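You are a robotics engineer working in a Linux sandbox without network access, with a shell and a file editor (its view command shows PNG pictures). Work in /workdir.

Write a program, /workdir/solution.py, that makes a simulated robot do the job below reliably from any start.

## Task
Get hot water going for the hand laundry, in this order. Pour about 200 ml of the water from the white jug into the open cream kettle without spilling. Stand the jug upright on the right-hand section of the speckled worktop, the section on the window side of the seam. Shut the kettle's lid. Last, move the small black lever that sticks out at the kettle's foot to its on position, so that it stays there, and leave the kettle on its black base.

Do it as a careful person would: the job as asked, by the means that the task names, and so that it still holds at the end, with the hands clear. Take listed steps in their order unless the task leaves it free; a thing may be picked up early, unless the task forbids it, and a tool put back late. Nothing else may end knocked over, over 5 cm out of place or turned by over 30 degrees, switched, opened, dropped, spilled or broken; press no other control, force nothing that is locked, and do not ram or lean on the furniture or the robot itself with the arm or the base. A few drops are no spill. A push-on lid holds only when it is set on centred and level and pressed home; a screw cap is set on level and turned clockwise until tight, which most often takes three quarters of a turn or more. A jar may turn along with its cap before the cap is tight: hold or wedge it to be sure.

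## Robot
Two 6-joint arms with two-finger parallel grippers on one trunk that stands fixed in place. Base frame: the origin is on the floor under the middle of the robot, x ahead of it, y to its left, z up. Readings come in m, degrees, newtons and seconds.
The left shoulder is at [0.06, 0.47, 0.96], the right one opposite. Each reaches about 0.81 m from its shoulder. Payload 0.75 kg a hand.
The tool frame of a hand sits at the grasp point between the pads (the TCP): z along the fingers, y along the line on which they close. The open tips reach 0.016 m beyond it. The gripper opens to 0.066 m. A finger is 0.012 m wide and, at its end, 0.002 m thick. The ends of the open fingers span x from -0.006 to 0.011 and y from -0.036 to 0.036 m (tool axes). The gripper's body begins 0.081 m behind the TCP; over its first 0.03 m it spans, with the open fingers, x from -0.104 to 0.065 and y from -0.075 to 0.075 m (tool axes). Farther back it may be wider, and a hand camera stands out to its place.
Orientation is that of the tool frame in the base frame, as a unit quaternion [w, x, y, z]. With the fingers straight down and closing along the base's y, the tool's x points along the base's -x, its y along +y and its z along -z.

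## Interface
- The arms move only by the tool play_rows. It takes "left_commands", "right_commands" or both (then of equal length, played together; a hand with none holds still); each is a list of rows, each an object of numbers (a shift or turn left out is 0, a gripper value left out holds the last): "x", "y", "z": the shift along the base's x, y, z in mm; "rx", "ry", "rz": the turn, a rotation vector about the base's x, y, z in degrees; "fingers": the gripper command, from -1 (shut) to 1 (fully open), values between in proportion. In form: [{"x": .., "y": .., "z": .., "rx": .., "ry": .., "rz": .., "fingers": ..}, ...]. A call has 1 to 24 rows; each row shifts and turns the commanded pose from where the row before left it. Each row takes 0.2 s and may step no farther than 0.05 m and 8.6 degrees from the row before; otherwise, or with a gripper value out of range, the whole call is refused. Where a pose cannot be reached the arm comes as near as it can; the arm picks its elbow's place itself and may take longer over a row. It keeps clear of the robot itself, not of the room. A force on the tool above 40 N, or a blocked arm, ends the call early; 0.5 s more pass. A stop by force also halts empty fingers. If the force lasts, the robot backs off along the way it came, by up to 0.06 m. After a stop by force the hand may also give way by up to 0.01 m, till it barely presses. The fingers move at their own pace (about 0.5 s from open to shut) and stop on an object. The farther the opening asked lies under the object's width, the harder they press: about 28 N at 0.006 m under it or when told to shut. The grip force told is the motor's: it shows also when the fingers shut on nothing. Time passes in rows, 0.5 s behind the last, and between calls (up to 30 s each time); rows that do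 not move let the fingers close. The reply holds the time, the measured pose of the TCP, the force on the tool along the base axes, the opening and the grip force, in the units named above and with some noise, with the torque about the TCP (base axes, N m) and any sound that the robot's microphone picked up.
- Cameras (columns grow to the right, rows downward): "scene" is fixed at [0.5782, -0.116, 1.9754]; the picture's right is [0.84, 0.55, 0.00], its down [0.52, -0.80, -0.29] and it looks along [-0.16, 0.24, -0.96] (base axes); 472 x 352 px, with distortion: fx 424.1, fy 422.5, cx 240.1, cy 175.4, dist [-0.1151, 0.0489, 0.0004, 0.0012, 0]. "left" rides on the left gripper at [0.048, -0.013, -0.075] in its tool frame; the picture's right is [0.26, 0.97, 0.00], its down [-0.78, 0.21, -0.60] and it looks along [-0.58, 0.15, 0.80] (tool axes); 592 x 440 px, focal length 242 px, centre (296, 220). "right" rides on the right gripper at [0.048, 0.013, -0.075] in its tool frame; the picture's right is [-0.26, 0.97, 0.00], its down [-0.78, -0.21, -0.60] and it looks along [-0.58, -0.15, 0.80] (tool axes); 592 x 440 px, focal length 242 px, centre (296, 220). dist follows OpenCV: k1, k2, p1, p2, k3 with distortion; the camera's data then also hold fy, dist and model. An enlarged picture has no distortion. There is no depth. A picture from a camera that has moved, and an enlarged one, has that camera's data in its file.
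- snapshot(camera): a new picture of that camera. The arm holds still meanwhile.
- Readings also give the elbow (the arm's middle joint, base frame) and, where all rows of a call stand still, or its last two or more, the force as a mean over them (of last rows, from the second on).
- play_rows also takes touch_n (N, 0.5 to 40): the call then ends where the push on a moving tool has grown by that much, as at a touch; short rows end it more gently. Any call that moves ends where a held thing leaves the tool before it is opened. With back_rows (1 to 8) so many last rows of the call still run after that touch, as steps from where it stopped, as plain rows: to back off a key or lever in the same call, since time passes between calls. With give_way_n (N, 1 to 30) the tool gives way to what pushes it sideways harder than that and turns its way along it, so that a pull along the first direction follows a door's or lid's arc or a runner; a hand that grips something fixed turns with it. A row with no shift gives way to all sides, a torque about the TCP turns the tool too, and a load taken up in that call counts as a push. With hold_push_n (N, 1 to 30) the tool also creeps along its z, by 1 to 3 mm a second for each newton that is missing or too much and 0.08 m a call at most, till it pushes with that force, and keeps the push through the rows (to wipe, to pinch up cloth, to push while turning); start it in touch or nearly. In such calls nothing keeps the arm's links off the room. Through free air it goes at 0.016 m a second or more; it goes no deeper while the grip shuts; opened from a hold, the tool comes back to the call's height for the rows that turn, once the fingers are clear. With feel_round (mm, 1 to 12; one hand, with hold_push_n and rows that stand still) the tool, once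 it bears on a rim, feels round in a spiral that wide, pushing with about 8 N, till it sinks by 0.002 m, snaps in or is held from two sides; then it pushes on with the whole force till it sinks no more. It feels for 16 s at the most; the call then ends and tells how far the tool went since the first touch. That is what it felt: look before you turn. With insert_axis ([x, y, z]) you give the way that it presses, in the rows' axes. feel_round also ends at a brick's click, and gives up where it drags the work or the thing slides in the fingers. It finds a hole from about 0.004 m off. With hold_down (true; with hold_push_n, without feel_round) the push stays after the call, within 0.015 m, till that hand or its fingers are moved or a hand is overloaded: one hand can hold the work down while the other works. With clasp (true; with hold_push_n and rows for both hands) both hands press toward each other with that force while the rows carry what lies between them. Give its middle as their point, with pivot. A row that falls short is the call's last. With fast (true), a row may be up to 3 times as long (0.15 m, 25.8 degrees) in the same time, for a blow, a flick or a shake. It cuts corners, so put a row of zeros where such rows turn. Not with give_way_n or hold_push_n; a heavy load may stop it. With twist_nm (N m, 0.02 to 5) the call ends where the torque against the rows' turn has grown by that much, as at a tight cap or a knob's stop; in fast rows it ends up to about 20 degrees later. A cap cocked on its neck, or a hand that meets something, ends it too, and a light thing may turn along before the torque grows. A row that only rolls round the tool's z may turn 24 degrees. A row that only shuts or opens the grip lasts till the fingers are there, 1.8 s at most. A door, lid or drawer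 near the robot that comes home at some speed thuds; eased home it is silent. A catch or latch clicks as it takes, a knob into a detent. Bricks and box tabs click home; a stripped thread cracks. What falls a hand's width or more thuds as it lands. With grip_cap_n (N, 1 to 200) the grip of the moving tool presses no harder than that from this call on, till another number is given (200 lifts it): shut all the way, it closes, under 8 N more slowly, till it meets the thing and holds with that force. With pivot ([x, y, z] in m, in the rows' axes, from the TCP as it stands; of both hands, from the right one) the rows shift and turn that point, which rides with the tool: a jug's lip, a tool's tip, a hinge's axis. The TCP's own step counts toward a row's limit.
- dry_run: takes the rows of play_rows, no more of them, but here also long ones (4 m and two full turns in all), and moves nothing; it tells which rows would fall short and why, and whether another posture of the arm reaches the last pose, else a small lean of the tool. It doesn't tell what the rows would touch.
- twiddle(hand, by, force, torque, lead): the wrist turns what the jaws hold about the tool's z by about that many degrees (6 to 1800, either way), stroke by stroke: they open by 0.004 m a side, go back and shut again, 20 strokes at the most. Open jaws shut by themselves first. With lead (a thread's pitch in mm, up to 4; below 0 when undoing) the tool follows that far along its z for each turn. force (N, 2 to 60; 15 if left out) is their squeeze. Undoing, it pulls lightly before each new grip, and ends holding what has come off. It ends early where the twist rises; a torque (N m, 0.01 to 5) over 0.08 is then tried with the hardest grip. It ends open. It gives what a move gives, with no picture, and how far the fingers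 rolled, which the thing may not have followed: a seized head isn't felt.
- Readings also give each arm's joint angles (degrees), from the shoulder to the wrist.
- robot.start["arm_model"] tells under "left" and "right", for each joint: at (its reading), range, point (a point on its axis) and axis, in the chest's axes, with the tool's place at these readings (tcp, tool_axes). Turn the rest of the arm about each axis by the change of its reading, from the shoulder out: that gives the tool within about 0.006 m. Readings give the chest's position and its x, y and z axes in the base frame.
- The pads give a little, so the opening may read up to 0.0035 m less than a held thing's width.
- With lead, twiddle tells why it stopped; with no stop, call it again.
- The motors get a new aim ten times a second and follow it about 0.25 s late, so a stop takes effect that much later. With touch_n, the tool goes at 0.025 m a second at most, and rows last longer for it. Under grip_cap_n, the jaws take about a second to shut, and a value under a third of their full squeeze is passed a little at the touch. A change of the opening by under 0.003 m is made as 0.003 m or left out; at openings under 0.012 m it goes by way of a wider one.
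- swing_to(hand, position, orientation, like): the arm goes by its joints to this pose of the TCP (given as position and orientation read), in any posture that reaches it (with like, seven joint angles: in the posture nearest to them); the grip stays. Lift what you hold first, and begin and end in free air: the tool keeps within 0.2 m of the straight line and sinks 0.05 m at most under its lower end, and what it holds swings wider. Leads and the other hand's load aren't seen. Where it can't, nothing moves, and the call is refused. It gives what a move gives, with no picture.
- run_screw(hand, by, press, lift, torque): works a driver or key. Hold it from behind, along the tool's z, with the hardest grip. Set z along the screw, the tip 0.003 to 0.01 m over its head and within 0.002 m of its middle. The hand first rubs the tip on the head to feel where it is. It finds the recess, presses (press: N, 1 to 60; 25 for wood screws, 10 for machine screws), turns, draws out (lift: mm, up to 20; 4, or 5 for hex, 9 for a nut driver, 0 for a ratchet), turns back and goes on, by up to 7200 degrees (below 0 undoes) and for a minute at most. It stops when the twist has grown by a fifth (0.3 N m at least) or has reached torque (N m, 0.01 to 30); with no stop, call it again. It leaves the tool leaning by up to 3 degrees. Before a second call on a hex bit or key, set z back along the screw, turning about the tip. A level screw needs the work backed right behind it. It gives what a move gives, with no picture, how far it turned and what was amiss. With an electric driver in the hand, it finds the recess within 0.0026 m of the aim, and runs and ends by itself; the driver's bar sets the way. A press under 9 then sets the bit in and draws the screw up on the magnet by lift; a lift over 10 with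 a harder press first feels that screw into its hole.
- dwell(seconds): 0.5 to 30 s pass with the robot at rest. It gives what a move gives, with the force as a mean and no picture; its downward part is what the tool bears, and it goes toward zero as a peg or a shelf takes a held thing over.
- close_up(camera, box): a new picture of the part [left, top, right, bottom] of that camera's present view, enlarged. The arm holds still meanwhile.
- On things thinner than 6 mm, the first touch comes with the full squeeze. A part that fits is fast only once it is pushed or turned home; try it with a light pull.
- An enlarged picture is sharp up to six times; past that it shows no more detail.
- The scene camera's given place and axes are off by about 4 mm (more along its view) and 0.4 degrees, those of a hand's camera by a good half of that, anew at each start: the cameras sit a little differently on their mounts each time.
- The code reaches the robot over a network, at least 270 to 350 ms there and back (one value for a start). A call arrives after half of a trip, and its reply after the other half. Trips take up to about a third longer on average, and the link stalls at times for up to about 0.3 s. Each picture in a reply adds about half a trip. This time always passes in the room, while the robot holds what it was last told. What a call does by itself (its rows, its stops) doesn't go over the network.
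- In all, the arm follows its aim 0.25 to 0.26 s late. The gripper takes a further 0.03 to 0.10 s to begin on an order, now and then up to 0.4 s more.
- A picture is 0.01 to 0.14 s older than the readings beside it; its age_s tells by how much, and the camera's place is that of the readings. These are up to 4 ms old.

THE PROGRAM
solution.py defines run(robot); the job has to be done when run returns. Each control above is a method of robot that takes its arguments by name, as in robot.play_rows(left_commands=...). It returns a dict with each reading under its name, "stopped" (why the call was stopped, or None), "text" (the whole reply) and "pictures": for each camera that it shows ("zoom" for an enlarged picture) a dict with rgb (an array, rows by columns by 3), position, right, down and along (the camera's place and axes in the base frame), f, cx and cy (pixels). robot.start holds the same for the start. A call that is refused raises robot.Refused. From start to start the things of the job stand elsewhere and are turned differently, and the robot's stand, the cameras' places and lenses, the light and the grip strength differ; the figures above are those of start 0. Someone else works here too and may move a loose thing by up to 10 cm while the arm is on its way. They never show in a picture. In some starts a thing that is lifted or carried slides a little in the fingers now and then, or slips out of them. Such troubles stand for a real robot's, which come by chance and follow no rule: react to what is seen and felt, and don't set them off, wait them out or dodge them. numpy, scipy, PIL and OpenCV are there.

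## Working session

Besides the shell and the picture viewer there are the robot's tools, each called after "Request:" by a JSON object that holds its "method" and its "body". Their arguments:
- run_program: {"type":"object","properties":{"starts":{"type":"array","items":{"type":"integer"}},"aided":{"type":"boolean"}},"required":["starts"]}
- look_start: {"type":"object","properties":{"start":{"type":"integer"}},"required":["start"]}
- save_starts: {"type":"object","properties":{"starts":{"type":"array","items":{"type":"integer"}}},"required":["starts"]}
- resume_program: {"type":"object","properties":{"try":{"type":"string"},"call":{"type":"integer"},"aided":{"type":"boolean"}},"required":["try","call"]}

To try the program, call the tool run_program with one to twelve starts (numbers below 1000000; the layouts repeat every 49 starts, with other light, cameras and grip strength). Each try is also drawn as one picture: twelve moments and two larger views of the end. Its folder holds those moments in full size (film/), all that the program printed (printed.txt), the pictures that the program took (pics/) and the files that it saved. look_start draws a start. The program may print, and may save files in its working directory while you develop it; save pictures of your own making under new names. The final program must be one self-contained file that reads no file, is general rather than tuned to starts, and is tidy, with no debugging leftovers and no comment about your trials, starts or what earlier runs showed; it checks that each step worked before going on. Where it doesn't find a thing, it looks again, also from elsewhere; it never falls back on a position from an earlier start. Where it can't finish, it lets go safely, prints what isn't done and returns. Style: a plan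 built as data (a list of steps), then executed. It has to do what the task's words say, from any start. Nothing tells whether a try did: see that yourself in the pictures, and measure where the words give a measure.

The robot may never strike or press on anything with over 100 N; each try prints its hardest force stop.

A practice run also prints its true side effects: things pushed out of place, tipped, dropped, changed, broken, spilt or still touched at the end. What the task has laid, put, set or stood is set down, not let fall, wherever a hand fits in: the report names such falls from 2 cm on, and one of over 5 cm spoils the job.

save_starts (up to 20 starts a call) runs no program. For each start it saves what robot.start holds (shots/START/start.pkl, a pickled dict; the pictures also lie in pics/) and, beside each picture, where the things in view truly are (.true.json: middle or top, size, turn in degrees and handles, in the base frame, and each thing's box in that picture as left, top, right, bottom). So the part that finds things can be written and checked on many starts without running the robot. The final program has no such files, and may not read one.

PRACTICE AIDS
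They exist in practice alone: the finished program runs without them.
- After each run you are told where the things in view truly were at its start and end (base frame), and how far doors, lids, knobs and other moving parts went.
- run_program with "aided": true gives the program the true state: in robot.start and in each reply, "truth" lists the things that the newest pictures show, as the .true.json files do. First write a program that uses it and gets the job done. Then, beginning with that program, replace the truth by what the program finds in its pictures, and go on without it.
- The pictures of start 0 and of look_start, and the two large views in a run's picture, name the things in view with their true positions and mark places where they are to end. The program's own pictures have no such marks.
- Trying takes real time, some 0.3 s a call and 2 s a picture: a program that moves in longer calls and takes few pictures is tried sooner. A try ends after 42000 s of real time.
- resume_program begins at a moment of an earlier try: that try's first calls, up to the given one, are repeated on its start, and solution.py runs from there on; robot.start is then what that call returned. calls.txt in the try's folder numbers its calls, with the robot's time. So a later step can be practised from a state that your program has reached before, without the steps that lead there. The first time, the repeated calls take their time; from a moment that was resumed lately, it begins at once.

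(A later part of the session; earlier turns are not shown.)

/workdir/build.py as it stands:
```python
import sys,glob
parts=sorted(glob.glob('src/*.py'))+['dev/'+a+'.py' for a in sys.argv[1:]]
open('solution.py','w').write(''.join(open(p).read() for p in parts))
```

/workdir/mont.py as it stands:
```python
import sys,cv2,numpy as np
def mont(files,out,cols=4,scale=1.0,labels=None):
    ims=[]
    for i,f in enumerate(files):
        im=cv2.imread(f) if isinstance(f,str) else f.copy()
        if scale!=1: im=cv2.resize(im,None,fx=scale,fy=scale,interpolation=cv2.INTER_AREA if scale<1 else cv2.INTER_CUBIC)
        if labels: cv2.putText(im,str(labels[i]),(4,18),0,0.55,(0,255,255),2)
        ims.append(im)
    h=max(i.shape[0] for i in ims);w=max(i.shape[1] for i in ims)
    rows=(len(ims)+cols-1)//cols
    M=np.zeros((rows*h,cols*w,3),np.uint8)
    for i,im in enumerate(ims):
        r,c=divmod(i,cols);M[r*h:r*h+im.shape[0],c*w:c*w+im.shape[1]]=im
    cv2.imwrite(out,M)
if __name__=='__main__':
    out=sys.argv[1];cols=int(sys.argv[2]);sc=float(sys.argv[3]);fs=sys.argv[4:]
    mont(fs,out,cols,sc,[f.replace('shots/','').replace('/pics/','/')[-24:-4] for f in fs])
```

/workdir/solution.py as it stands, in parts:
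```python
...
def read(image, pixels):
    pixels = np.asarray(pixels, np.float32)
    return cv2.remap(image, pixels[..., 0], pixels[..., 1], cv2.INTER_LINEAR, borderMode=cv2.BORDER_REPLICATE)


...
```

```bash
cd /workdir && cat src/f_job.py
```

```text
# ---------------------------------------------------------------- the job

WANTED_ML, SHORT_ML = 200.0, 22.0
SCENE_SPREAD, HAND_SPREAD = [0.03, 0.03, 0.01, 0.4, 0.4, 20], [0.03, 0.03, 0.03, 4, 4, 15]
HANDLE_GRASP = shift(0.092, 0, 0.100) @ aim(250, 20) @ shift(z=0.005)
HANDLE_HEADING, POUR_HEADING = 110.0, -50.0
HAND_BALLS = np.array([[x, side * y, z, radius] for side in (-1, 1) for x, y, z, radius in (
    (0, 0.025, 0, 0.018), (0, 0.04, -0.045, 0.035), (-0.055, 0.03, -0.125, 0.052), (0.02, 0.03, -0.12, 0.05),
    (0, 0, -0.2, 0.06))])


def back(pose, distance):
    return pose @ shift(z=-distance)


def rim_pinch(side, way, pitch):
    """The tool, in the jug's frame, with one finger inside the wall and one outside."""
    return (turn(z=side) @ shift(0.058, 0, JUG_HEIGHT - 0.016) @ turn(y=3.8) @ aim(way, pitch)
            @ shift(z=0.016 / np.sin(np.radians(pitch)) - 0.016))


def slide_path(start, place, angle):
    """A standing jug's poses as it is drawn to a place and, a little later, turned by angle."""
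    return [shift(*min(1, t / 0.6) * (place - start[:2, 3])) @ start @ turn(z=angle * max(0, (t - 0.2) / 0.8))
            for t in np.linspace(0, 1, 16)]


class Job:
    def __init__(self, robot):
        self.robot = robot
        self.left, self.right = Arm(robot, "left"), Arm(robot, "right")
        self.arms = {"left": self.left, "right": self.right}
        self.first_views = {camera: View(robot.start["pictures"][camera]) for camera in ("scene", "left", "right")}
        self.first_poses = {side: arm.pose for side, arm in self.arms.items()}
        self.kettle = self.jug = self.worktop = self.spot = None
        self.holder = self.hold = None
        self.first_ml = self.now_ml = None
        self.tilt_trim = 0.0

    # ------------------------------------------------------------ looking

    def view(self, camera, around=None, margin=0.0):
        """A new picture; with around, enlarged to hold these points."""
        screens = self.arms[camera].fingers() if camera in self.arms else ()
        if around is not None:
            points = np.vstack([around + d for d in margin * np.vstack([np.eye(3), -np.eye(3)])])
            if camera in self.arms:
                points = apply(self.first_poses[camera] @ inv(self.arms[camera].pose), points)
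            first = self.first_views[camera]
            pixels = np.clip(first.project(points), 0, first.size)
            low, high = pixels.min(0), pixels.max(0)
            half = first.size / 2 * np.clip(((high - low) / first.size).max(), 1 / 6, 1)
            middle = np.clip((low + high) / 2, half, first.size - half)
            if half[0] < 0.45 * first.size[0]:
                box = [int(v) for v in np.r_[middle - half, middle + half]]
                return View(self.robot.close_up(camera=camera, box=box)["pictures"]["zoom"], screens)
        return View(self.robot.snapshot(camera=camera)["pictures"][camera], screens)

    def sight(self, camera, shape, bulk, guess, turns=(-12, 0, 12), least=0.55):
        """The pose of a thing near a guess, as that camera sees it, or None."""
        view = self.view(camera, apply(guess, bulk), 0.025)
        if camera == "scene":
            pose, shares = match(view, shape, guess, 0.03, turns, SCENE_SPREAD)
        else:
            pose, shares = match(view, shape, guess, 0.04, turns, HAND_SPREAD, (-0.02, 0, 0.02))
        self.last_view = view
        return pose if shares["all"] > least else None

    def lookouts(self):
        """The cameras in turn, each brought to where it overlooks the worktop."""
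        yield "scene"
        for side, y, azimuth in (("right", -0.25, 45), ("left", 0.25, -30), ("right", -0.2, 20), ("left", 0.4, -20)):
            arm = self.arms[side]
            self.travel(arm, shift(0.32, y, 1.13) @ aim(azimuth, 68), FULL_OPENING)
            yield side
            self.travel(arm, arm.rest)

    def search(self, name, rough_shape, yaws, grain, shape, bulk, turns, least, region):
        """Finds a thing that stands anywhere on the worktop."""
        for camera in self.lookouts():
            view = self.view(camera, region if camera == "scene" else None)
            spread = SCENE_SPREAD if camera == "scene" else HAND_SPREAD
            fits = [match(view, shape, place, 0.02, turns, spread) for place in scan(view, rough_shape, yaws, grain)]
            for guess, _ in sorted(fits, key=lambda result: -result[1]["all"])[:2]:
                pose = self.sight(camera, shape, bulk, guess, turns, least)
                if pose is not None and lean(pose) < 12 and abs(pose[2, 3] - WORKTOP) < 0.05:
                    return levelled(shift(z=WORKTOP - pose[2, 3]) @ pose if camera != "scene"
                                    else stood(view, pose, WORKTOP))
        raise Trouble(f"the {name} is not seen standing on the worktop")

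    # ------------------------------------------------------------ moving

    def gap(self, pose, jug=None):
        """How far a hand at this pose keeps from the worktop, the kettle, what stands behind it, and a jug."""
        balls, radii = apply(pose, HAND_BALLS[:, :3]), HAND_BALLS[:, 3]
        gaps = [balls[:, 2] - WORKTOP - 0.01]
        posts = [(jug, 0, 0.065, JUG_HEIGHT), (jug, 0.085, 0.015, 0.137)] if jug is not None else []
        if self.kettle is not None:
            posts += [(self.kettle, 0, 0.075, KETTLE_HEIGHT), (self.kettle, 0.115, 0.025, KETTLE_HEIGHT),
                      (self.kettle, 0.055, 0.055, 0.33)]
            behind = balls[:, 0] - self.kettle[0, 3]
            gaps += [0.13 - behind, np.maximum(0.05 - behind, WORKTOP + 0.59 - balls[:, 2])]
        for thing, x, radius, height in posts:
            out = norm(balls[:, :2] - apply(thing, [x, 0, 0])[:2], axis=1) - radius
            up = balls[:, 2] - WORKTOP - height
            gaps.append(np.hypot(np.maximum(out, 0), np.maximum(up, 0)) + np.minimum(np.maximum(out, up), 0))
        return float(np.min(np.array(gaps) - radii))

    def travel(self, arm, goal, opening=None):
        """Takes an empty hand to a pose by a way that keeps off the things."""
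        start = arm.command
        if norm(difference(start, goal) / ([0.002] * 3 + [1] * 3)) < 1 and opening is None:
            return
        wanted = min(0.035, self.gap(start, self.jug), self.gap(goal, self.jug)) - 0.003
        ways = []
        for rise, home in product((0, 0.04, 0.09, 0.15), ([], [arm.tucked(start), arm.tucked(goal)])):
            first, last = (shift(z=rise * 0.7) @ back(pose, rise * 0.7) for pose in (start, goal))
            stops = [first] + home + [last]
            path = between(start, first, 3 * bool(rise))
            path += [pose for a, b in zip(stops, stops[1:]) for pose in arm.by_joints(a, b)]
            path += between(last, goal, 3 * bool(rise))
            if not rise or min(arm.ease(first), arm.ease(last)) > -0.1:
                ways.append((min(wanted, *(self.gap(pose, self.jug) for pose in path)), -len(path), path))
        gap, _, path = max(ways, key=lambda way: way[:2])
        if gap < min(wanted, 0.01):
            raise Trouble(f"the {arm.side} arm finds no free way")
        arm.move(path, step=0.04, angle=8, opening=opening)

    def park(self, *arms):
        for arm in arms:
            self.travel(arm, arm.rest)

    def close_in(self, arm, grasp, opening, stand_offs):
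        """Brings the fingers to a grasp on the jug, looking again on the way. Gives the jug as the hand saw it."""
        self.travel(arm, back(self.jug @ grasp, stand_offs[0]), opening)
        seen = self.jug
        for number, distance in enumerate(stand_offs):
            if number:
                arm.move([arm.shove(back(seen @ grasp, distance))], step=0.02)
            again = self.sight(arm.side, jug_shape, JUG_BULK, seen)
            if again is None or norm(difference(seen, again)[:2]) > (0.025 if number else 0.05):
                arm.move([back(arm.command, 0.05)])
                raise Trouble("the jug is not where it was")
            seen = again
        arm.settle(back(seen @ grasp, stand_offs[-1]), 2, 0.003)
        arm.move([arm.shove(back(seen @ grasp, 0.012))], step=0.012)
        arm.settle(seen @ grasp)
        return seen

    def seize(self, arm, seen):
        arm.grip(0)
        self.holder, self.hold = arm, inv(levelled(seen)) @ arm.pose
        self.foot_level = seen[2, 3]

    def set_down(self, place):
        """Lowers the held jug until the worktop bears it, lets go and draws the hand back."""
        arm = self.holder
        goal = shift(z=self.foot_level - place[2, 3]) @ place @ self.hold
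        arm.move([arm.shove(shift(z=0.018) @ goal)], step=0.012, angle=4)
        heights = [arm.pose[2, 3]]
        while len(heights) < 16 and heights[-1] > goal[2, 3] - 0.012:
            if arm.follow([shift(z=-0.005) @ arm.command], step=0.003)["short"]:
                break
            heights.append(arm.pose[2, 3])
            if len(heights) > 3 and heights[-4] - heights[-1] < 0.005 and heights[-1] < goal[2, 3] + 0.012:
                break
        self.let_go()
        self.jug = shift(z=WORKTOP - place[2, 3]) @ place

    def let_go(self):
        arm, self.holder = self.holder, None
        stand = arm.pose
        arm.grip(0.04)
        arm.move([arm.shove(back(stand, 0.02))], step=0.01)
        arm.move([back(arm.command, 0.07)], step=0.02)

    # ------------------------------------------------------------ steps

    def find_kettle(self):
        self.park(self.left, self.right)
        self.kettle = self.search("kettle", kettle_shape(), range(0, 360, 30), 0.005, kettle_shape(), KETTLE_BULK,
                                  range(-30, 31, 10), 0.42, None)

    def find_jug(self):
        self.park(self.left, self.right)
        region = apply(shift(*self.kettle[:3, 3]), block((-0.27, 0.12), (-0.52, -0.05), (0, JUG_HEIGHT)))
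        self.jug = self.search("jug", round_jug_shape, [0], 0.0025, jug_shape, JUG_BULK, range(0, 360, 15), 0.66, region)
        self.park(self.left, self.right)

    def choose_spot(self):
        """A clear place for the jug, well inside the right-hand section and near both arms."""
        for camera in self.lookouts():
            self.worktop = Worktop(self.view(camera), [apply(self.kettle, KETTLE_BULK), apply(self.jug, JUG_BULK)])
            if self.worktop.found:
                break
        else:
            raise Trouble("the worktop's seam is not seen")
        self.park(self.left, self.right)
        best = np.array([self.worktop.front + 0.14, self.worktop.seam - 0.225])
        places = [best + d for d in product(np.arange(-0.04, 0.07, 0.02), np.arange(-0.08, 0.05, 0.02))]
        place = min(places, key=lambda p: norm(p - best) + 3 * self.worktop.clutter(p, 0.105))
        self.spot = shift(*place, WORKTOP) @ turn(z=HANDLE_HEADING)

    def ready(self):
        """Whether the left hand can take the jug by its handle as it stands."""
        grasp = self.jug @ HANDLE_GRASP
        poses = [grasp, back(grasp, 0.09), shift(z=0.05) @ grasp]
        return (abs(wrap(heading(self.jug[:3, 0]) - HANDLE_HEADING)) < 35
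                and min(self.left.ease(pose) for pose in poses) > 0.3
                and min(self.gap(pose) for pose in poses) > 0.015
                and self.top_view(self.left) is not None)

    def best_stroke(self):
        """The arm, the pinch on the rim and the turn that bring the jug nearest to the spot."""
        needed = wrap(HANDLE_HEADING - heading(self.jug[:3, 0]))
        place, strokes = self.spot[:2, 3], []
        arrived = shift(*place - self.jug[:2, 3]) @ self.jug
        sides = [sign * side for sign in (-1, 1) for side in range(42, 133, 10)]
        for arm, side, way, pitch in product(self.arms.values(), sides, (-90, 90), (35, 45, 55, 65)):
            pinch = rim_pinch(side, way, pitch)
            poses = self.jug @ pinch, back(self.jug @ pinch, 0.09)
            ease = min(map(arm.ease, poses))
            if ease < 0 or min(map(self.gap, poses)) < 0.015:
                continue
            for angle in np.r_[np.linspace(needed, 0, 13), np.linspace(needed - np.sign(needed) * 360, 0, 19)[:-3]]:
                least = min(ease, arm.ease(arrived @ turn(z=angle) @ pinch))
                if least >= 0:
                    left_over = abs(wrap(needed - angle))
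                    cost = (left_over + 40 * (left_over > 20) + 0.1 * abs(angle) + 0.4 * abs(pitch - 55)
                            + 40 * (1 - least) ** 2)
                    strokes.append((cost, arm, pinch, angle))
        for _, arm, pinch, angle in sorted(strokes, key=lambda stroke: stroke[0]):
            path = [pose @ pinch for pose in slide_path(self.jug, place, angle)]
            if all(arm.ease(pose) >= 0 and self.gap(pose) > 0.015 for pose in path + [back(path[-1], 0.09)]):
                return arm, pinch, angle
        raise Trouble("no hand reaches the jug's rim")

    def present_jug(self):
        """Moves and turns the jug by its rim until its handle points toward the left hand."""
        for _ in range(5):
            if self.ready() if self.short_of_water() else not self.jug_is_needed():
                return
            arm, pinch, angle = self.best_stroke()
            seen = self.close_in(arm, pinch, 0.045, (0.09,))
            self.seize(arm, seen)
            start = levelled(seen)
            path = slide_path(start, self.spot[:2, 3] + start[:2, 3] - self.jug[:2, 3], angle)
            lifted = [shift(z=0.014) @ pose @ self.hold for pose in path]
            arm.move([lifted[0]], step=0.008)
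            arm.settle(lifted[0], 2, 0.004)
            lag = shift(z=arm.command[2, 3] - arm.pose[2, 3])
            arm.move([lag @ pose for pose in lifted], step=0.015, angle=5)
            self.set_down(path[-1])
            self.find_jug()
        raise Trouble("the jug's handle does not come round")

    def top_view(self, arm):
        """A pose from which a hand's camera looks down on the far wall inside the jug, or None."""
        mouth = apply(self.jug, [0, 0, JUG_HEIGHT])
        toward = heading(mouth - arm.shoulder)
        offset = shift(0.044, -0.017 * np.sign(arm.shoulder[1]), -0.141)
        poses = [shift(*mouth) @ aim(toward + d, 73) @ offset for d in (0, 20, -20)]
        return next((pose for pose in poses if arm.ease(pose) > 0 and self.gap(pose, self.jug) > 0.02), None)

    def read_level(self):
        levels = []
        for arm in (self.left, self.right):
            pose = self.top_view(arm)
            if pose is None:
                continue
            self.travel(arm, pose, FULL_OPENING)
            seen = self.sight(arm.side, jug_shape, JUG_BULK, self.jug)
            level = None if seen is None else water_level(self.last_view, seen)
            levels += [] if level is None else [level]
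            self.park(arm)
        if not levels:
            raise Trouble("the water in the jug is not seen")
        self.now_ml = volume(np.mean(levels))
        if self.first_ml is None:
            self.first_ml = self.now_ml

    def take_jug(self):
        arm = self.left
        seen = self.close_in(arm, HANDLE_GRASP, 0.04, (0.09, 0.045))
        self.seize(arm, seen)
        if not 0.004 < arm.opening < 0.016:
            self.let_go()
            raise Trouble("the fingers did not close on the handle")
        arm.move([shift(z=0.055) @ arm.command], step=0.01)
        self.check_grip()

    def check_grip(self):
        if self.holder.opening < 0.004:
            self.let_go()
            raise Trouble("the jug has left the fingers")

    def pouring_pose(self, tilt):
        """The jug with its lip at the kettle's mouth, the nearer and lower the more it is tilted."""
        tilts = (40, 50, 60, 70, 82)
        short = np.interp(tilt, tilts, (0.055, 0.035, 0.026, 0.023, 0.022))
        above = np.interp(tilt, tilts, (0.065, 0.045, 0.032, 0.026, 0.024))
        return (shift(*self.kettle[:3, 3]) @ turn(z=POUR_HEADING) @ shift(-short, 0, KETTLE_HEIGHT + above)
                @ turn(z=180) @ turn(y=-tilt) @ shift(*np.negative(JUG_LIP)))

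    def way_round(self):
        """The jug's poses on its way round the front of the kettle."""
        return [shift(*self.kettle[:3, 3]) @ shift(*place) @ turn(z=azimuth) @ turn(y=-tilt) for place, azimuth, tilt in (
            ((-0.18, -0.2, 0.08), 110, 0), ((-0.175, -0.04, 0.165), 112, 8), ((-0.165, 0.07, 0.21), 120, 22))]

    def carry(self, poses, **options):
        self.left.move([pose @ self.hold for pose in poses], **options)
        self.check_grip()

    def watch_jug(self):
        """Sees how the jug hangs over the kettle, and corrects the hold by it. Gives whether that worked."""
        guess = self.left.pose @ inv(self.hold)
        for camera in ("right", "scene"):
            view = self.view(camera, np.vstack([apply(guess, JUG_BULK), apply(self.kettle, KETTLE_BULK)]), 0.02)
            spread, depths = (SCENE_SPREAD, (0.0,)) if camera == "scene" else (HAND_SPREAD, (-0.02, 0, 0.02))
            kettle, kettle_shares = match(view, kettle_shape(), self.kettle, 0.05, (0,), spread, depths)
            offset = kettle @ inv(self.kettle)
            jug, shares = match(view, jug_shape, offset @ guess, 0.03, (0,), HAND_SPREAD, (-0.015, 0, 0.015))
            if kettle_shares["all"] > 0.4 and shares["all"] > 0.5:
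                self.hold = inv(inv(offset) @ jug) @ self.left.pose
                return True
        return False

    def pour(self):
        arm = self.left
        first = min(tilt_that_leaves(self.now_ml) - 7, 56)
        last = tilt_that_leaves(max(self.first_ml - WANTED_ML, 0)) + self.tilt_trim
        self.carry(self.way_round() + [self.pouring_pose(40)], step=0.018, angle=4)
        x, y = self.kettle[:2, 3]
        self.travel(self.right, shift(x - 0.17, y - 0.215, 1.12) @ aim(74, 42), FULL_OPENING)
        if not self.watch_jug():
            raise Trouble("the jug is not seen over the kettle")
        tilt = 40
        for goal in (first, (first + last) / 2 + 2, last - 3, last):
            path = [self.pouring_pose(t) @ self.hold for t in np.linspace(tilt, goal, 5)[1:]]
            arm.move([arm.shove(pose) for pose in path], step=0.008, angle=3 if goal == first else 0.35)
            self.check_grip()
            self.watch_jug()
            tilt = goal
        arm.settle(self.pouring_pose(last) @ self.hold, 2, 0.001)
        self.robot.dwell(seconds=4)
        self.watch_jug()
        self.tip_back()

    def tip_back(self):
        tilt = lean(self.left.pose @ inv(self.hold))
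        self.carry([self.pouring_pose(t) for t in np.linspace(tilt, 40, 8)[1:]], step=0.015, angle=4)
        self.park(self.right)

    def bring_back(self):
        y = (self.left.pose @ inv(self.hold))[1, 3]
        self.carry([pose for pose in self.way_round()[::-1] if pose[1, 3] < y] + [shift(z=0.06) @ self.spot],
                   step=0.02, angle=5)
        self.set_down(self.spot)

    def stand_jug(self):
        self.bring_back()
        self.find_jug()
        if not self.worktop.bears(self.jug[:2, 3], 0.07):
            raise Trouble("the jug does not stand well inside the right-hand section")

    def check_amount(self):
        self.read_level()
        if self.short_of_water():
            self.tilt_trim = min(self.tilt_trim + tilt_that_leaves(max(self.first_ml - WANTED_ML, 0))
                                 - tilt_that_leaves(self.now_ml), 6)
            raise Trouble(f"only {self.first_ml - self.now_ml:.0f} ml are poured")

    def sight_kettle(self, pose, shapes):
        """The kettle as the left hand sees it from a pose, and the number of the shape that fits best."""
        self.travel(self.left, pose, FULL_OPENING)
        self.last_view = view = self.view("left", apply(self.kettle, KETTLE_BULK), 0.025)
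        fits = [match(view, shape, self.kettle, 0.04, (0,), HAND_SPREAD, (-0.02, 0, 0.02)) for shape in shapes]
        number = int(np.argmax([shares["all"] for _, shares in fits]))
        if fits[number][1]["all"] < 0.45:
            raise Trouble("the kettle is not where it was")
        return fits[number][0], number

    def press(self, goal, clicks):
        """Presses straight down with the left fingertips, harder and harder, until there is a new click."""
        arm = self.left
        while arm.clicks == clicks and arm.pose[2, 3] - arm.command[2, 3] < 0.06 and arm.pose[2, 3] > goal[2, 3] - 0.02:
            drift = np.clip(goal[:2, 3] - arm.pose[:2, 3], -0.003, 0.003)
            if arm.follow([shift(*0.6 * drift, -0.005) @ arm.command], step=0.003)["short"]:
                break
        arm.move([shift(z=0.07) @ arm.pose], step=0.02)
        return arm.clicks > clicks

    def shut_lid(self):
        arm, clicks = self.left, self.left.clicks
        lookout = shift(*self.kettle[:3, 3]) @ shift(-0.19, -0.05, 0.31) @ aim(12, 56)
        shapes = [kettle_shape(angle) for angle in (0, 40, LID_OPEN)]
        seen, state = self.sight_kettle(lookout, shapes)
        near = np.sign(apply(inv(seen), arm.shoulder)[1])

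        def fingertip(angle, off, aside=0.029):
            point = apply(seen @ about(*LID_HINGE, angle), [-0.02, near * aside, 0.225 + off])
            return back(shift(*point) @ aim(12, 52), 0.016)

        if state:
            arm.move([fingertip(LID_OPEN, 0.04, 0.13), fingertip(LID_OPEN, 0.035)], step=0.02, opening=0)
            arm.settle(fingertip(LID_OPEN, 0.03), 2, 0.004)
            arm.move([fingertip(angle, 0.002) for angle in np.linspace(LID_OPEN, 12, 11)], step=0.008)
        else:
            arm.move([fingertip(0, 0.04)], step=0.015, opening=0)
        above = fingertip(0, 0)
        above[2, 3] = arm.pose[2, 3]
        arm.settle(above, 1, 0.005)
        clicked = self.press(fingertip(0, 0), clicks)
        if self.sight_kettle(lookout, shapes)[1]:
            raise Trouble("the lid is still open")
        if state and not clicked:
            raise Trouble("the lid's catch was not heard")

    def switch_on(self):
        arm = self.left
        paddle = turn(z=LEVER_SIDE) @ shift(0.115, 0, 0.04)
        toward = heading(-(self.kettle @ paddle)[:3, 0]) - 15

        def fingertip(kettle, height):
            return back(shift(*(kettle @ paddle)[:3, 3]) @ shift(z=height) @ aim(toward, 45), 0.016)

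        lookout = back(fingertip(self.kettle, 0.04), 0.08)
        seen, _ = self.sight_kettle(lookout, [kettle_shape(0)])
        if not lamp_is_lit(self.last_view, seen):
            arm.move([arm.shove(back(fingertip(seen, 0.03), 0.02))], step=0.015, opening=0)
            arm.settle(fingertip(seen, 0.022))
            self.press(shift(z=-0.01) @ fingertip(seen, 0), arm.clicks)
            seen, _ = self.sight_kettle(lookout, [kettle_shape(0, LEVER_ON)])
            if not lamp_is_lit(self.last_view, seen):
                raise Trouble("the lever's lamp is dark")

    def withdraw(self):
        self.park(self.left, self.right)

    # ------------------------------------------------------------ when a step is needed, and after trouble

    def short_of_water(self):
        return self.first_ml is None or self.first_ml - self.now_ml < min(WANTED_ML, self.first_ml - 15) - SHORT_ML

    def jug_is_needed(self):
        return self.short_of_water() or not self.worktop.bears(self.jug[:2, 3], 0.07)

    def recover(self):
        """Stands a held jug down and takes the hands away."""
        if self.holder is not None:
            jug = self.holder.pose @ inv(self.hold)
            if lean(jug) > 45:
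                self.tip_back()
            self.park(*(arm for arm in self.arms.values() if arm is not self.holder))
            if jug[2, 3] > WORKTOP + 0.07:
                self.bring_back()
            else:
                self.set_down(levelled(jug))
        self.withdraw()
```

```bash
cd /workdir && python build.py log && python -c "import ast;ast.parse(open('solution.py').read())" && ls runs && cat base.py show.py
```

```text
003_start0
004_start0
005_start1
005_start11
005_start17
005_start21
005_start26
005_start30
005_start32
005_start33
005_start37
005_start38
005_start5
005_start8
006_start0
007_start0
008_start1
008_start15
008_start21
008_start25
008_start26
008_start3
008_start30
008_start33
008_start34
008_start37
008_start4
008_start6
009_start1
009_start2
010_start2
import glob,pickle,time,geo
from mont import mont
exec(''.join(open(p).read() for p in sorted(glob.glob('src/*.py'))))
np.set_printoptions(suppress=True,linewidth=200)
def draw(view,shape,pose,gain=1.4,sp=0.003):
    im=cv2.convertScaleAbs(view.rgb[...,::-1],alpha=gain)
    pts,n,k,parts=outline(view,shape,pose,sp)
    for u,kk in zip(view.project(apply(pose,pts)),k): cv2.circle(im,tuple((u*4).round().astype(int)),4,[(0,0,255),(255,0,0),(0,255,0),(255,0,255)][kk],-1,shift=2)
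    return im
def jug_true(j): return shift(j['centre'][0],j['centre'][1],.77)@turn(z=j['yaw'])@shift(-.0205)
def kettle_true(t):
    w=t['wash cupboard worktop']['top'];return shift(w[0]+.011,w[1]+.289,.77)@turn(z=-90)
def dd(A,B): return (difference(A,B)*[1e3,1e3,1e3,1,1,1]).round(1)
def sc(s): return ' '.join(f'{k} {v:.2f}' for k,v in s.items())
from base import *
import sys
def load(run): return pickle.load(open(f'runs/{run}/log.pkl','rb'))
def pic(f,raw=False):
    v=View(*f['src']);shape=jug_shape if f['jug'] else kettle_shape(*f.get('angles',()))
    im=cv2.convertScaleAbs(v.rgb[...,::-1],alpha=1.4) if raw else draw(v,shape,f['pose'])
    return cv2.resize(im,(592,440))
if __name__=='__main__':
    ims=[];lab=[]
    for a in sys.argv[1:]:
        run,ns=a.split(':');F=load(run)['fits']
        for n in ns.split(','):
            raw=n.endswith('r');k=n.endswith('k');f=[f for f in F if f['n']==int(n.strip('rk')) and (not k or not f['jug'])][-1];ims.append(pic(f,raw));lab.append(run[4:]+' '+n)
    mont(ims,'v/a.png',3 if len(ims)>4 else 2,0.85,lab)
```

Request:
{"method": "run_program", "body": {"starts": [0,3,5,7], "aided": true}}

```text
start 0: the program ran to its end; ended at 225 s after 99 calls; force stops 0; side effects: none; picture: runs/011_start0/film.png
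truly, at the start (base frame, m): white jug middle [0.445, 0.015, 0.843], turned 112.0 degrees; kettle middle [0.57, 0.246, 0.884], turned -90.0 degrees; wash cupboard worktop top [0.559, -0.012, 0.77], turned -90.0 degrees; kettle lid middle [0.571, 0.224, 1.042], turned to 81.8 degrees (shut 0.0, open 82.0); kettle switch middle [0.473, 0.222, 0.808], turned to 0.0 degrees (shut 0.0, open 14.0)
truly, at the end (base frame, m): white jug middle [0.429, 0.006, 0.843], turned 95.0 degrees; kettle middle [0.57, 0.246, 0.884], turned -90.0 degrees; wash cupboard worktop top [0.559, -0.012, 0.77], turned -90.0 degrees; kettle lid middle [0.571, 0.274, 0.985], turned to -0.0 degrees (shut 0.0, open 82.0); kettle switch middle [0.475, 0.223, 0.799], turned to 14.0 degrees (shut 0.0, open 14.0)
truly, parts that move: kettle lid turns from 0 (shut) to 82 (open) degrees: 81.8 at the start, -0 to 81.8 on the way, -0 at the end; kettle switch turns from 0 (shut) to 14 (open) degrees: 0 at the start, 0 to 14 on the way, 14 at the end; wash cupboard drawer slides from 0 (shut) to 415 (open) mm: 0 at the start, 0 to 0 on the way, 0 at the end; shower gel bottle flip lid turns from 0 (shut) to 150 (open) degrees: -0 at the start, -0 to -0 on the way, -0 at the end; top drawer unit drawer slides from 0 (shut) to 415 (open) mm: 0 at the start, 0 to 0 on the way, 0 at the end; spray bottle trigger turns from 0 (shut) to 20 (open) degrees: -0 at the start, -0 to -0 on the way, -0 at the end
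Done: 215 ml poured, jug stood down, lid shut, kettle on.
ml 252 37

start 3: the program ran to its end; ended at 268 s after 127 calls; force stops 0; side effects: none; picture: runs/011_start3/film.png
truly, at the start (base frame, m): white jug middle [0.453, -0.024, 0.843], turned 143.0 degrees; kettle middle [0.57, 0.196, 0.884], turned -90.0 degrees; wash cupboard worktop top [0.559, -0.062, 0.77], turned -90.0 degrees; kettle lid middle [0.571, 0.174, 1.042], turned to 81.8 degrees (shut 0.0, open 82.0); kettle switch middle [0.473, 0.172, 0.808], turned to 0.0 degrees (shut 0.0, open 14.0)
truly, at the end (base frame, m): white jug middle [0.447, -0.024, 0.843], turned 113.0 degrees; kettle middle [0.57, 0.196, 0.884], turned -90.0 degrees; wash cupboard worktop top [0.559, -0.062, 0.77], turned -90.0 degrees; kettle lid middle [0.571, 0.224, 0.985], turned to -0.0 degrees (shut 0.0, open 82.0); kettle switch middle [0.475, 0.172, 0.799], turned to 14.0 degrees (shut 0.0, open 14.0); bar of soap middle [0.398, 0.745, 0.824], turned -90.0 degrees
truly, parts that move: kettle lid turns from 0 (shut) to 82 (open) degrees: 81.8 at the start, -0 to 81.8 on the way, -0 at the end; kettle switch turns from 0 (shut) to 14 (open) degrees: 0 at the start, 0 to 14 on the way, 14 at the end; wash cupboard drawer slides from 0 (shut) to 415 (open) mm: 0 at the start, 0 to 0 on the way, 0 at the end; shower gel bottle flip lid turns from 0 (shut) to 150 (open) degrees: -0 at the start, -0 to -0 on the way, -0 at the end; spray bottle trigger turns from 0 (shut) to 20 (open) degrees: -0 at the start, -0 to -0 on the way, -0 at the end; top drawer unit drawer slides from 0 (shut) to 415 (open) mm: 0 at the start, 0 to 0 on the way, 0 at the end
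Done: 221 ml poured, jug stood down, lid shut, kettle on.
ml 251 30

start 5: the program ran to its end; ended at 468 s after 217 calls; force stops 1, the hardest at 40 N; side effects: none; picture: runs/011_start5/film.png
truly, at the start (base frame, m): white jug middle [0.358, 0.018, 0.843], turned 91.0 degrees; kettle middle [0.57, 0.246, 0.884], turned -90.0 degrees; wash cupboard worktop top [0.559, -0.012, 0.77], turned -90.0 degrees; kettle lid middle [0.571, 0.224, 1.042], turned to 81.8 degrees (shut 0.0, open 82.0); kettle switch middle [0.473, 0.222, 0.808], turned to 0.0 degrees (shut 0.0, open 14.0)
truly, at the end (base frame, m): white jug middle [0.439, 0.01, 0.843], turned 113.0 degrees; kettle middle [0.568, 0.25, 0.884], turned -91.0 degrees; wash cupboard worktop top [0.559, -0.012, 0.77], turned -90.0 degrees; kettle lid middle [0.569, 0.278, 0.985], turned to -0.0 degrees (shut 0.0, open 82.0); kettle switch middle [0.472, 0.228, 0.799], turned to 14.0 degrees (shut 0.0, open 14.0)
truly, parts that move: kettle lid turns from 0 (shut) to 82 (open) degrees: 81.8 at the start, -0 to 81.9 on the way, -0 at the end; kettle switch turns from 0 (shut) to 14 (open) degrees: 0 at the start, 0 to 14 on the way, 14 at the end; wash cupboard drawer slides from 0 (shut) to 415 (open) mm: 0 at the start, 0 to 0 on the way, 0 at the end; top drawer unit drawer slides from 0 (shut) to 415 (open) mm: 0 at the start, 0 to 0 on the way, 0 at the end; spray bottle trigger turns from 0 (shut) to 20 (open) degrees: -0 at the start, -0 to -0 on the way, -0 at the end; shampoo bottle flip lid turns from 0 (shut) to 150 (open) degrees: -0 at the start, -0 to -0 on the way, -0 at the end; shower gel bottle flip lid turns from 0 (shut) to 150 (open) degrees: -0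 at the start, -0 to -0 on the way, -0 at the end; second drawer unit drawer slides from 0 (shut) to 415 (open) mm: 0 at the start, 0 to 0 on the way, 0 at the end
Could not pour about 200 ml into the kettle: the jug is not seen over the kettle
Could not pour about 200 ml into the kettle: the jug is not seen over the kettle
Could not shut the lid: the lid is still open
Done: 226 ml poured, jug stood down, lid shut, kettle on.
ml 289 63

start 7: the program ran to its end; ended at 282 s after 134 calls; force stops 0; side effects: none; picture: runs/011_start7/film.png
truly, at the start (base frame, m): white jug middle [0.369, 0.075, 0.843], turned -17.0 degrees; kettle middle [0.57, 0.196, 0.884], turned -90.0 degrees; wash cupboard worktop top [0.559, -0.062, 0.77], turned -90.0 degrees; kettle lid middle [0.571, 0.174, 1.042], turned to 81.8 degrees (shut 0.0, open 82.0); kettle switch middle [0.473, 0.172, 0.808], turned to 0.0 degrees (shut 0.0, open 14.0)
truly, at the end (base frame, m): white jug middle [0.425, -0.044, 0.843], turned 109.0 degrees; kettle middle [0.57, 0.196, 0.884], turned -90.0 degrees; wash cupboard worktop top [0.559, -0.062, 0.77], turned -90.0 degrees; kettle lid middle [0.571, 0.224, 0.985], turned to -0.0 degrees (shut 0.0, open 82.0); kettle switch middle [0.475, 0.173, 0.799], turned to 14.0 degrees (shut 0.0, open 14.0); bar of soap middle [0.398, 0.745, 0.824], turned -90.0 degrees
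truly, parts that move: kettle lid turns from 0 (shut) to 82 (open) degrees: 81.8 at the start, -0 to 81.8 on the way, -0 at the end; kettle switch turns from 0 (shut) to 14 (open) degrees: 0 at the start, 0 to 14 on the way, 14 at the end; wash cupboard drawer slides from 0 (shut) to 415 (open) mm: 0 at the start, 0 to 0 on the way, 0 at the end; shampoo bottle flip lid turns from 0 (shut) to 150 (open) degrees: -0 at the start, -0 to -0 on the way, -0 at the end; shower gel bottle flip lid turns from 0 (shut) to 150 (open) degrees: -0 at the start, -0 to -0 on the way, -0 at the end; top drawer unit drawer slides from 0 (shut) to 415 (open) mm: 0 at the start, 0 to 0 on the way, 0 at the end; spray bottle trigger turns from 0 (shut) to 20 (open) degrees: -0 at the start, -0 to -0 on the way, -0 at the end
Could not switch the kettle on: the lever's lamp is dark
Done: 239 ml poured, jug stood down, lid shut, kettle on.
ml 291 52
```

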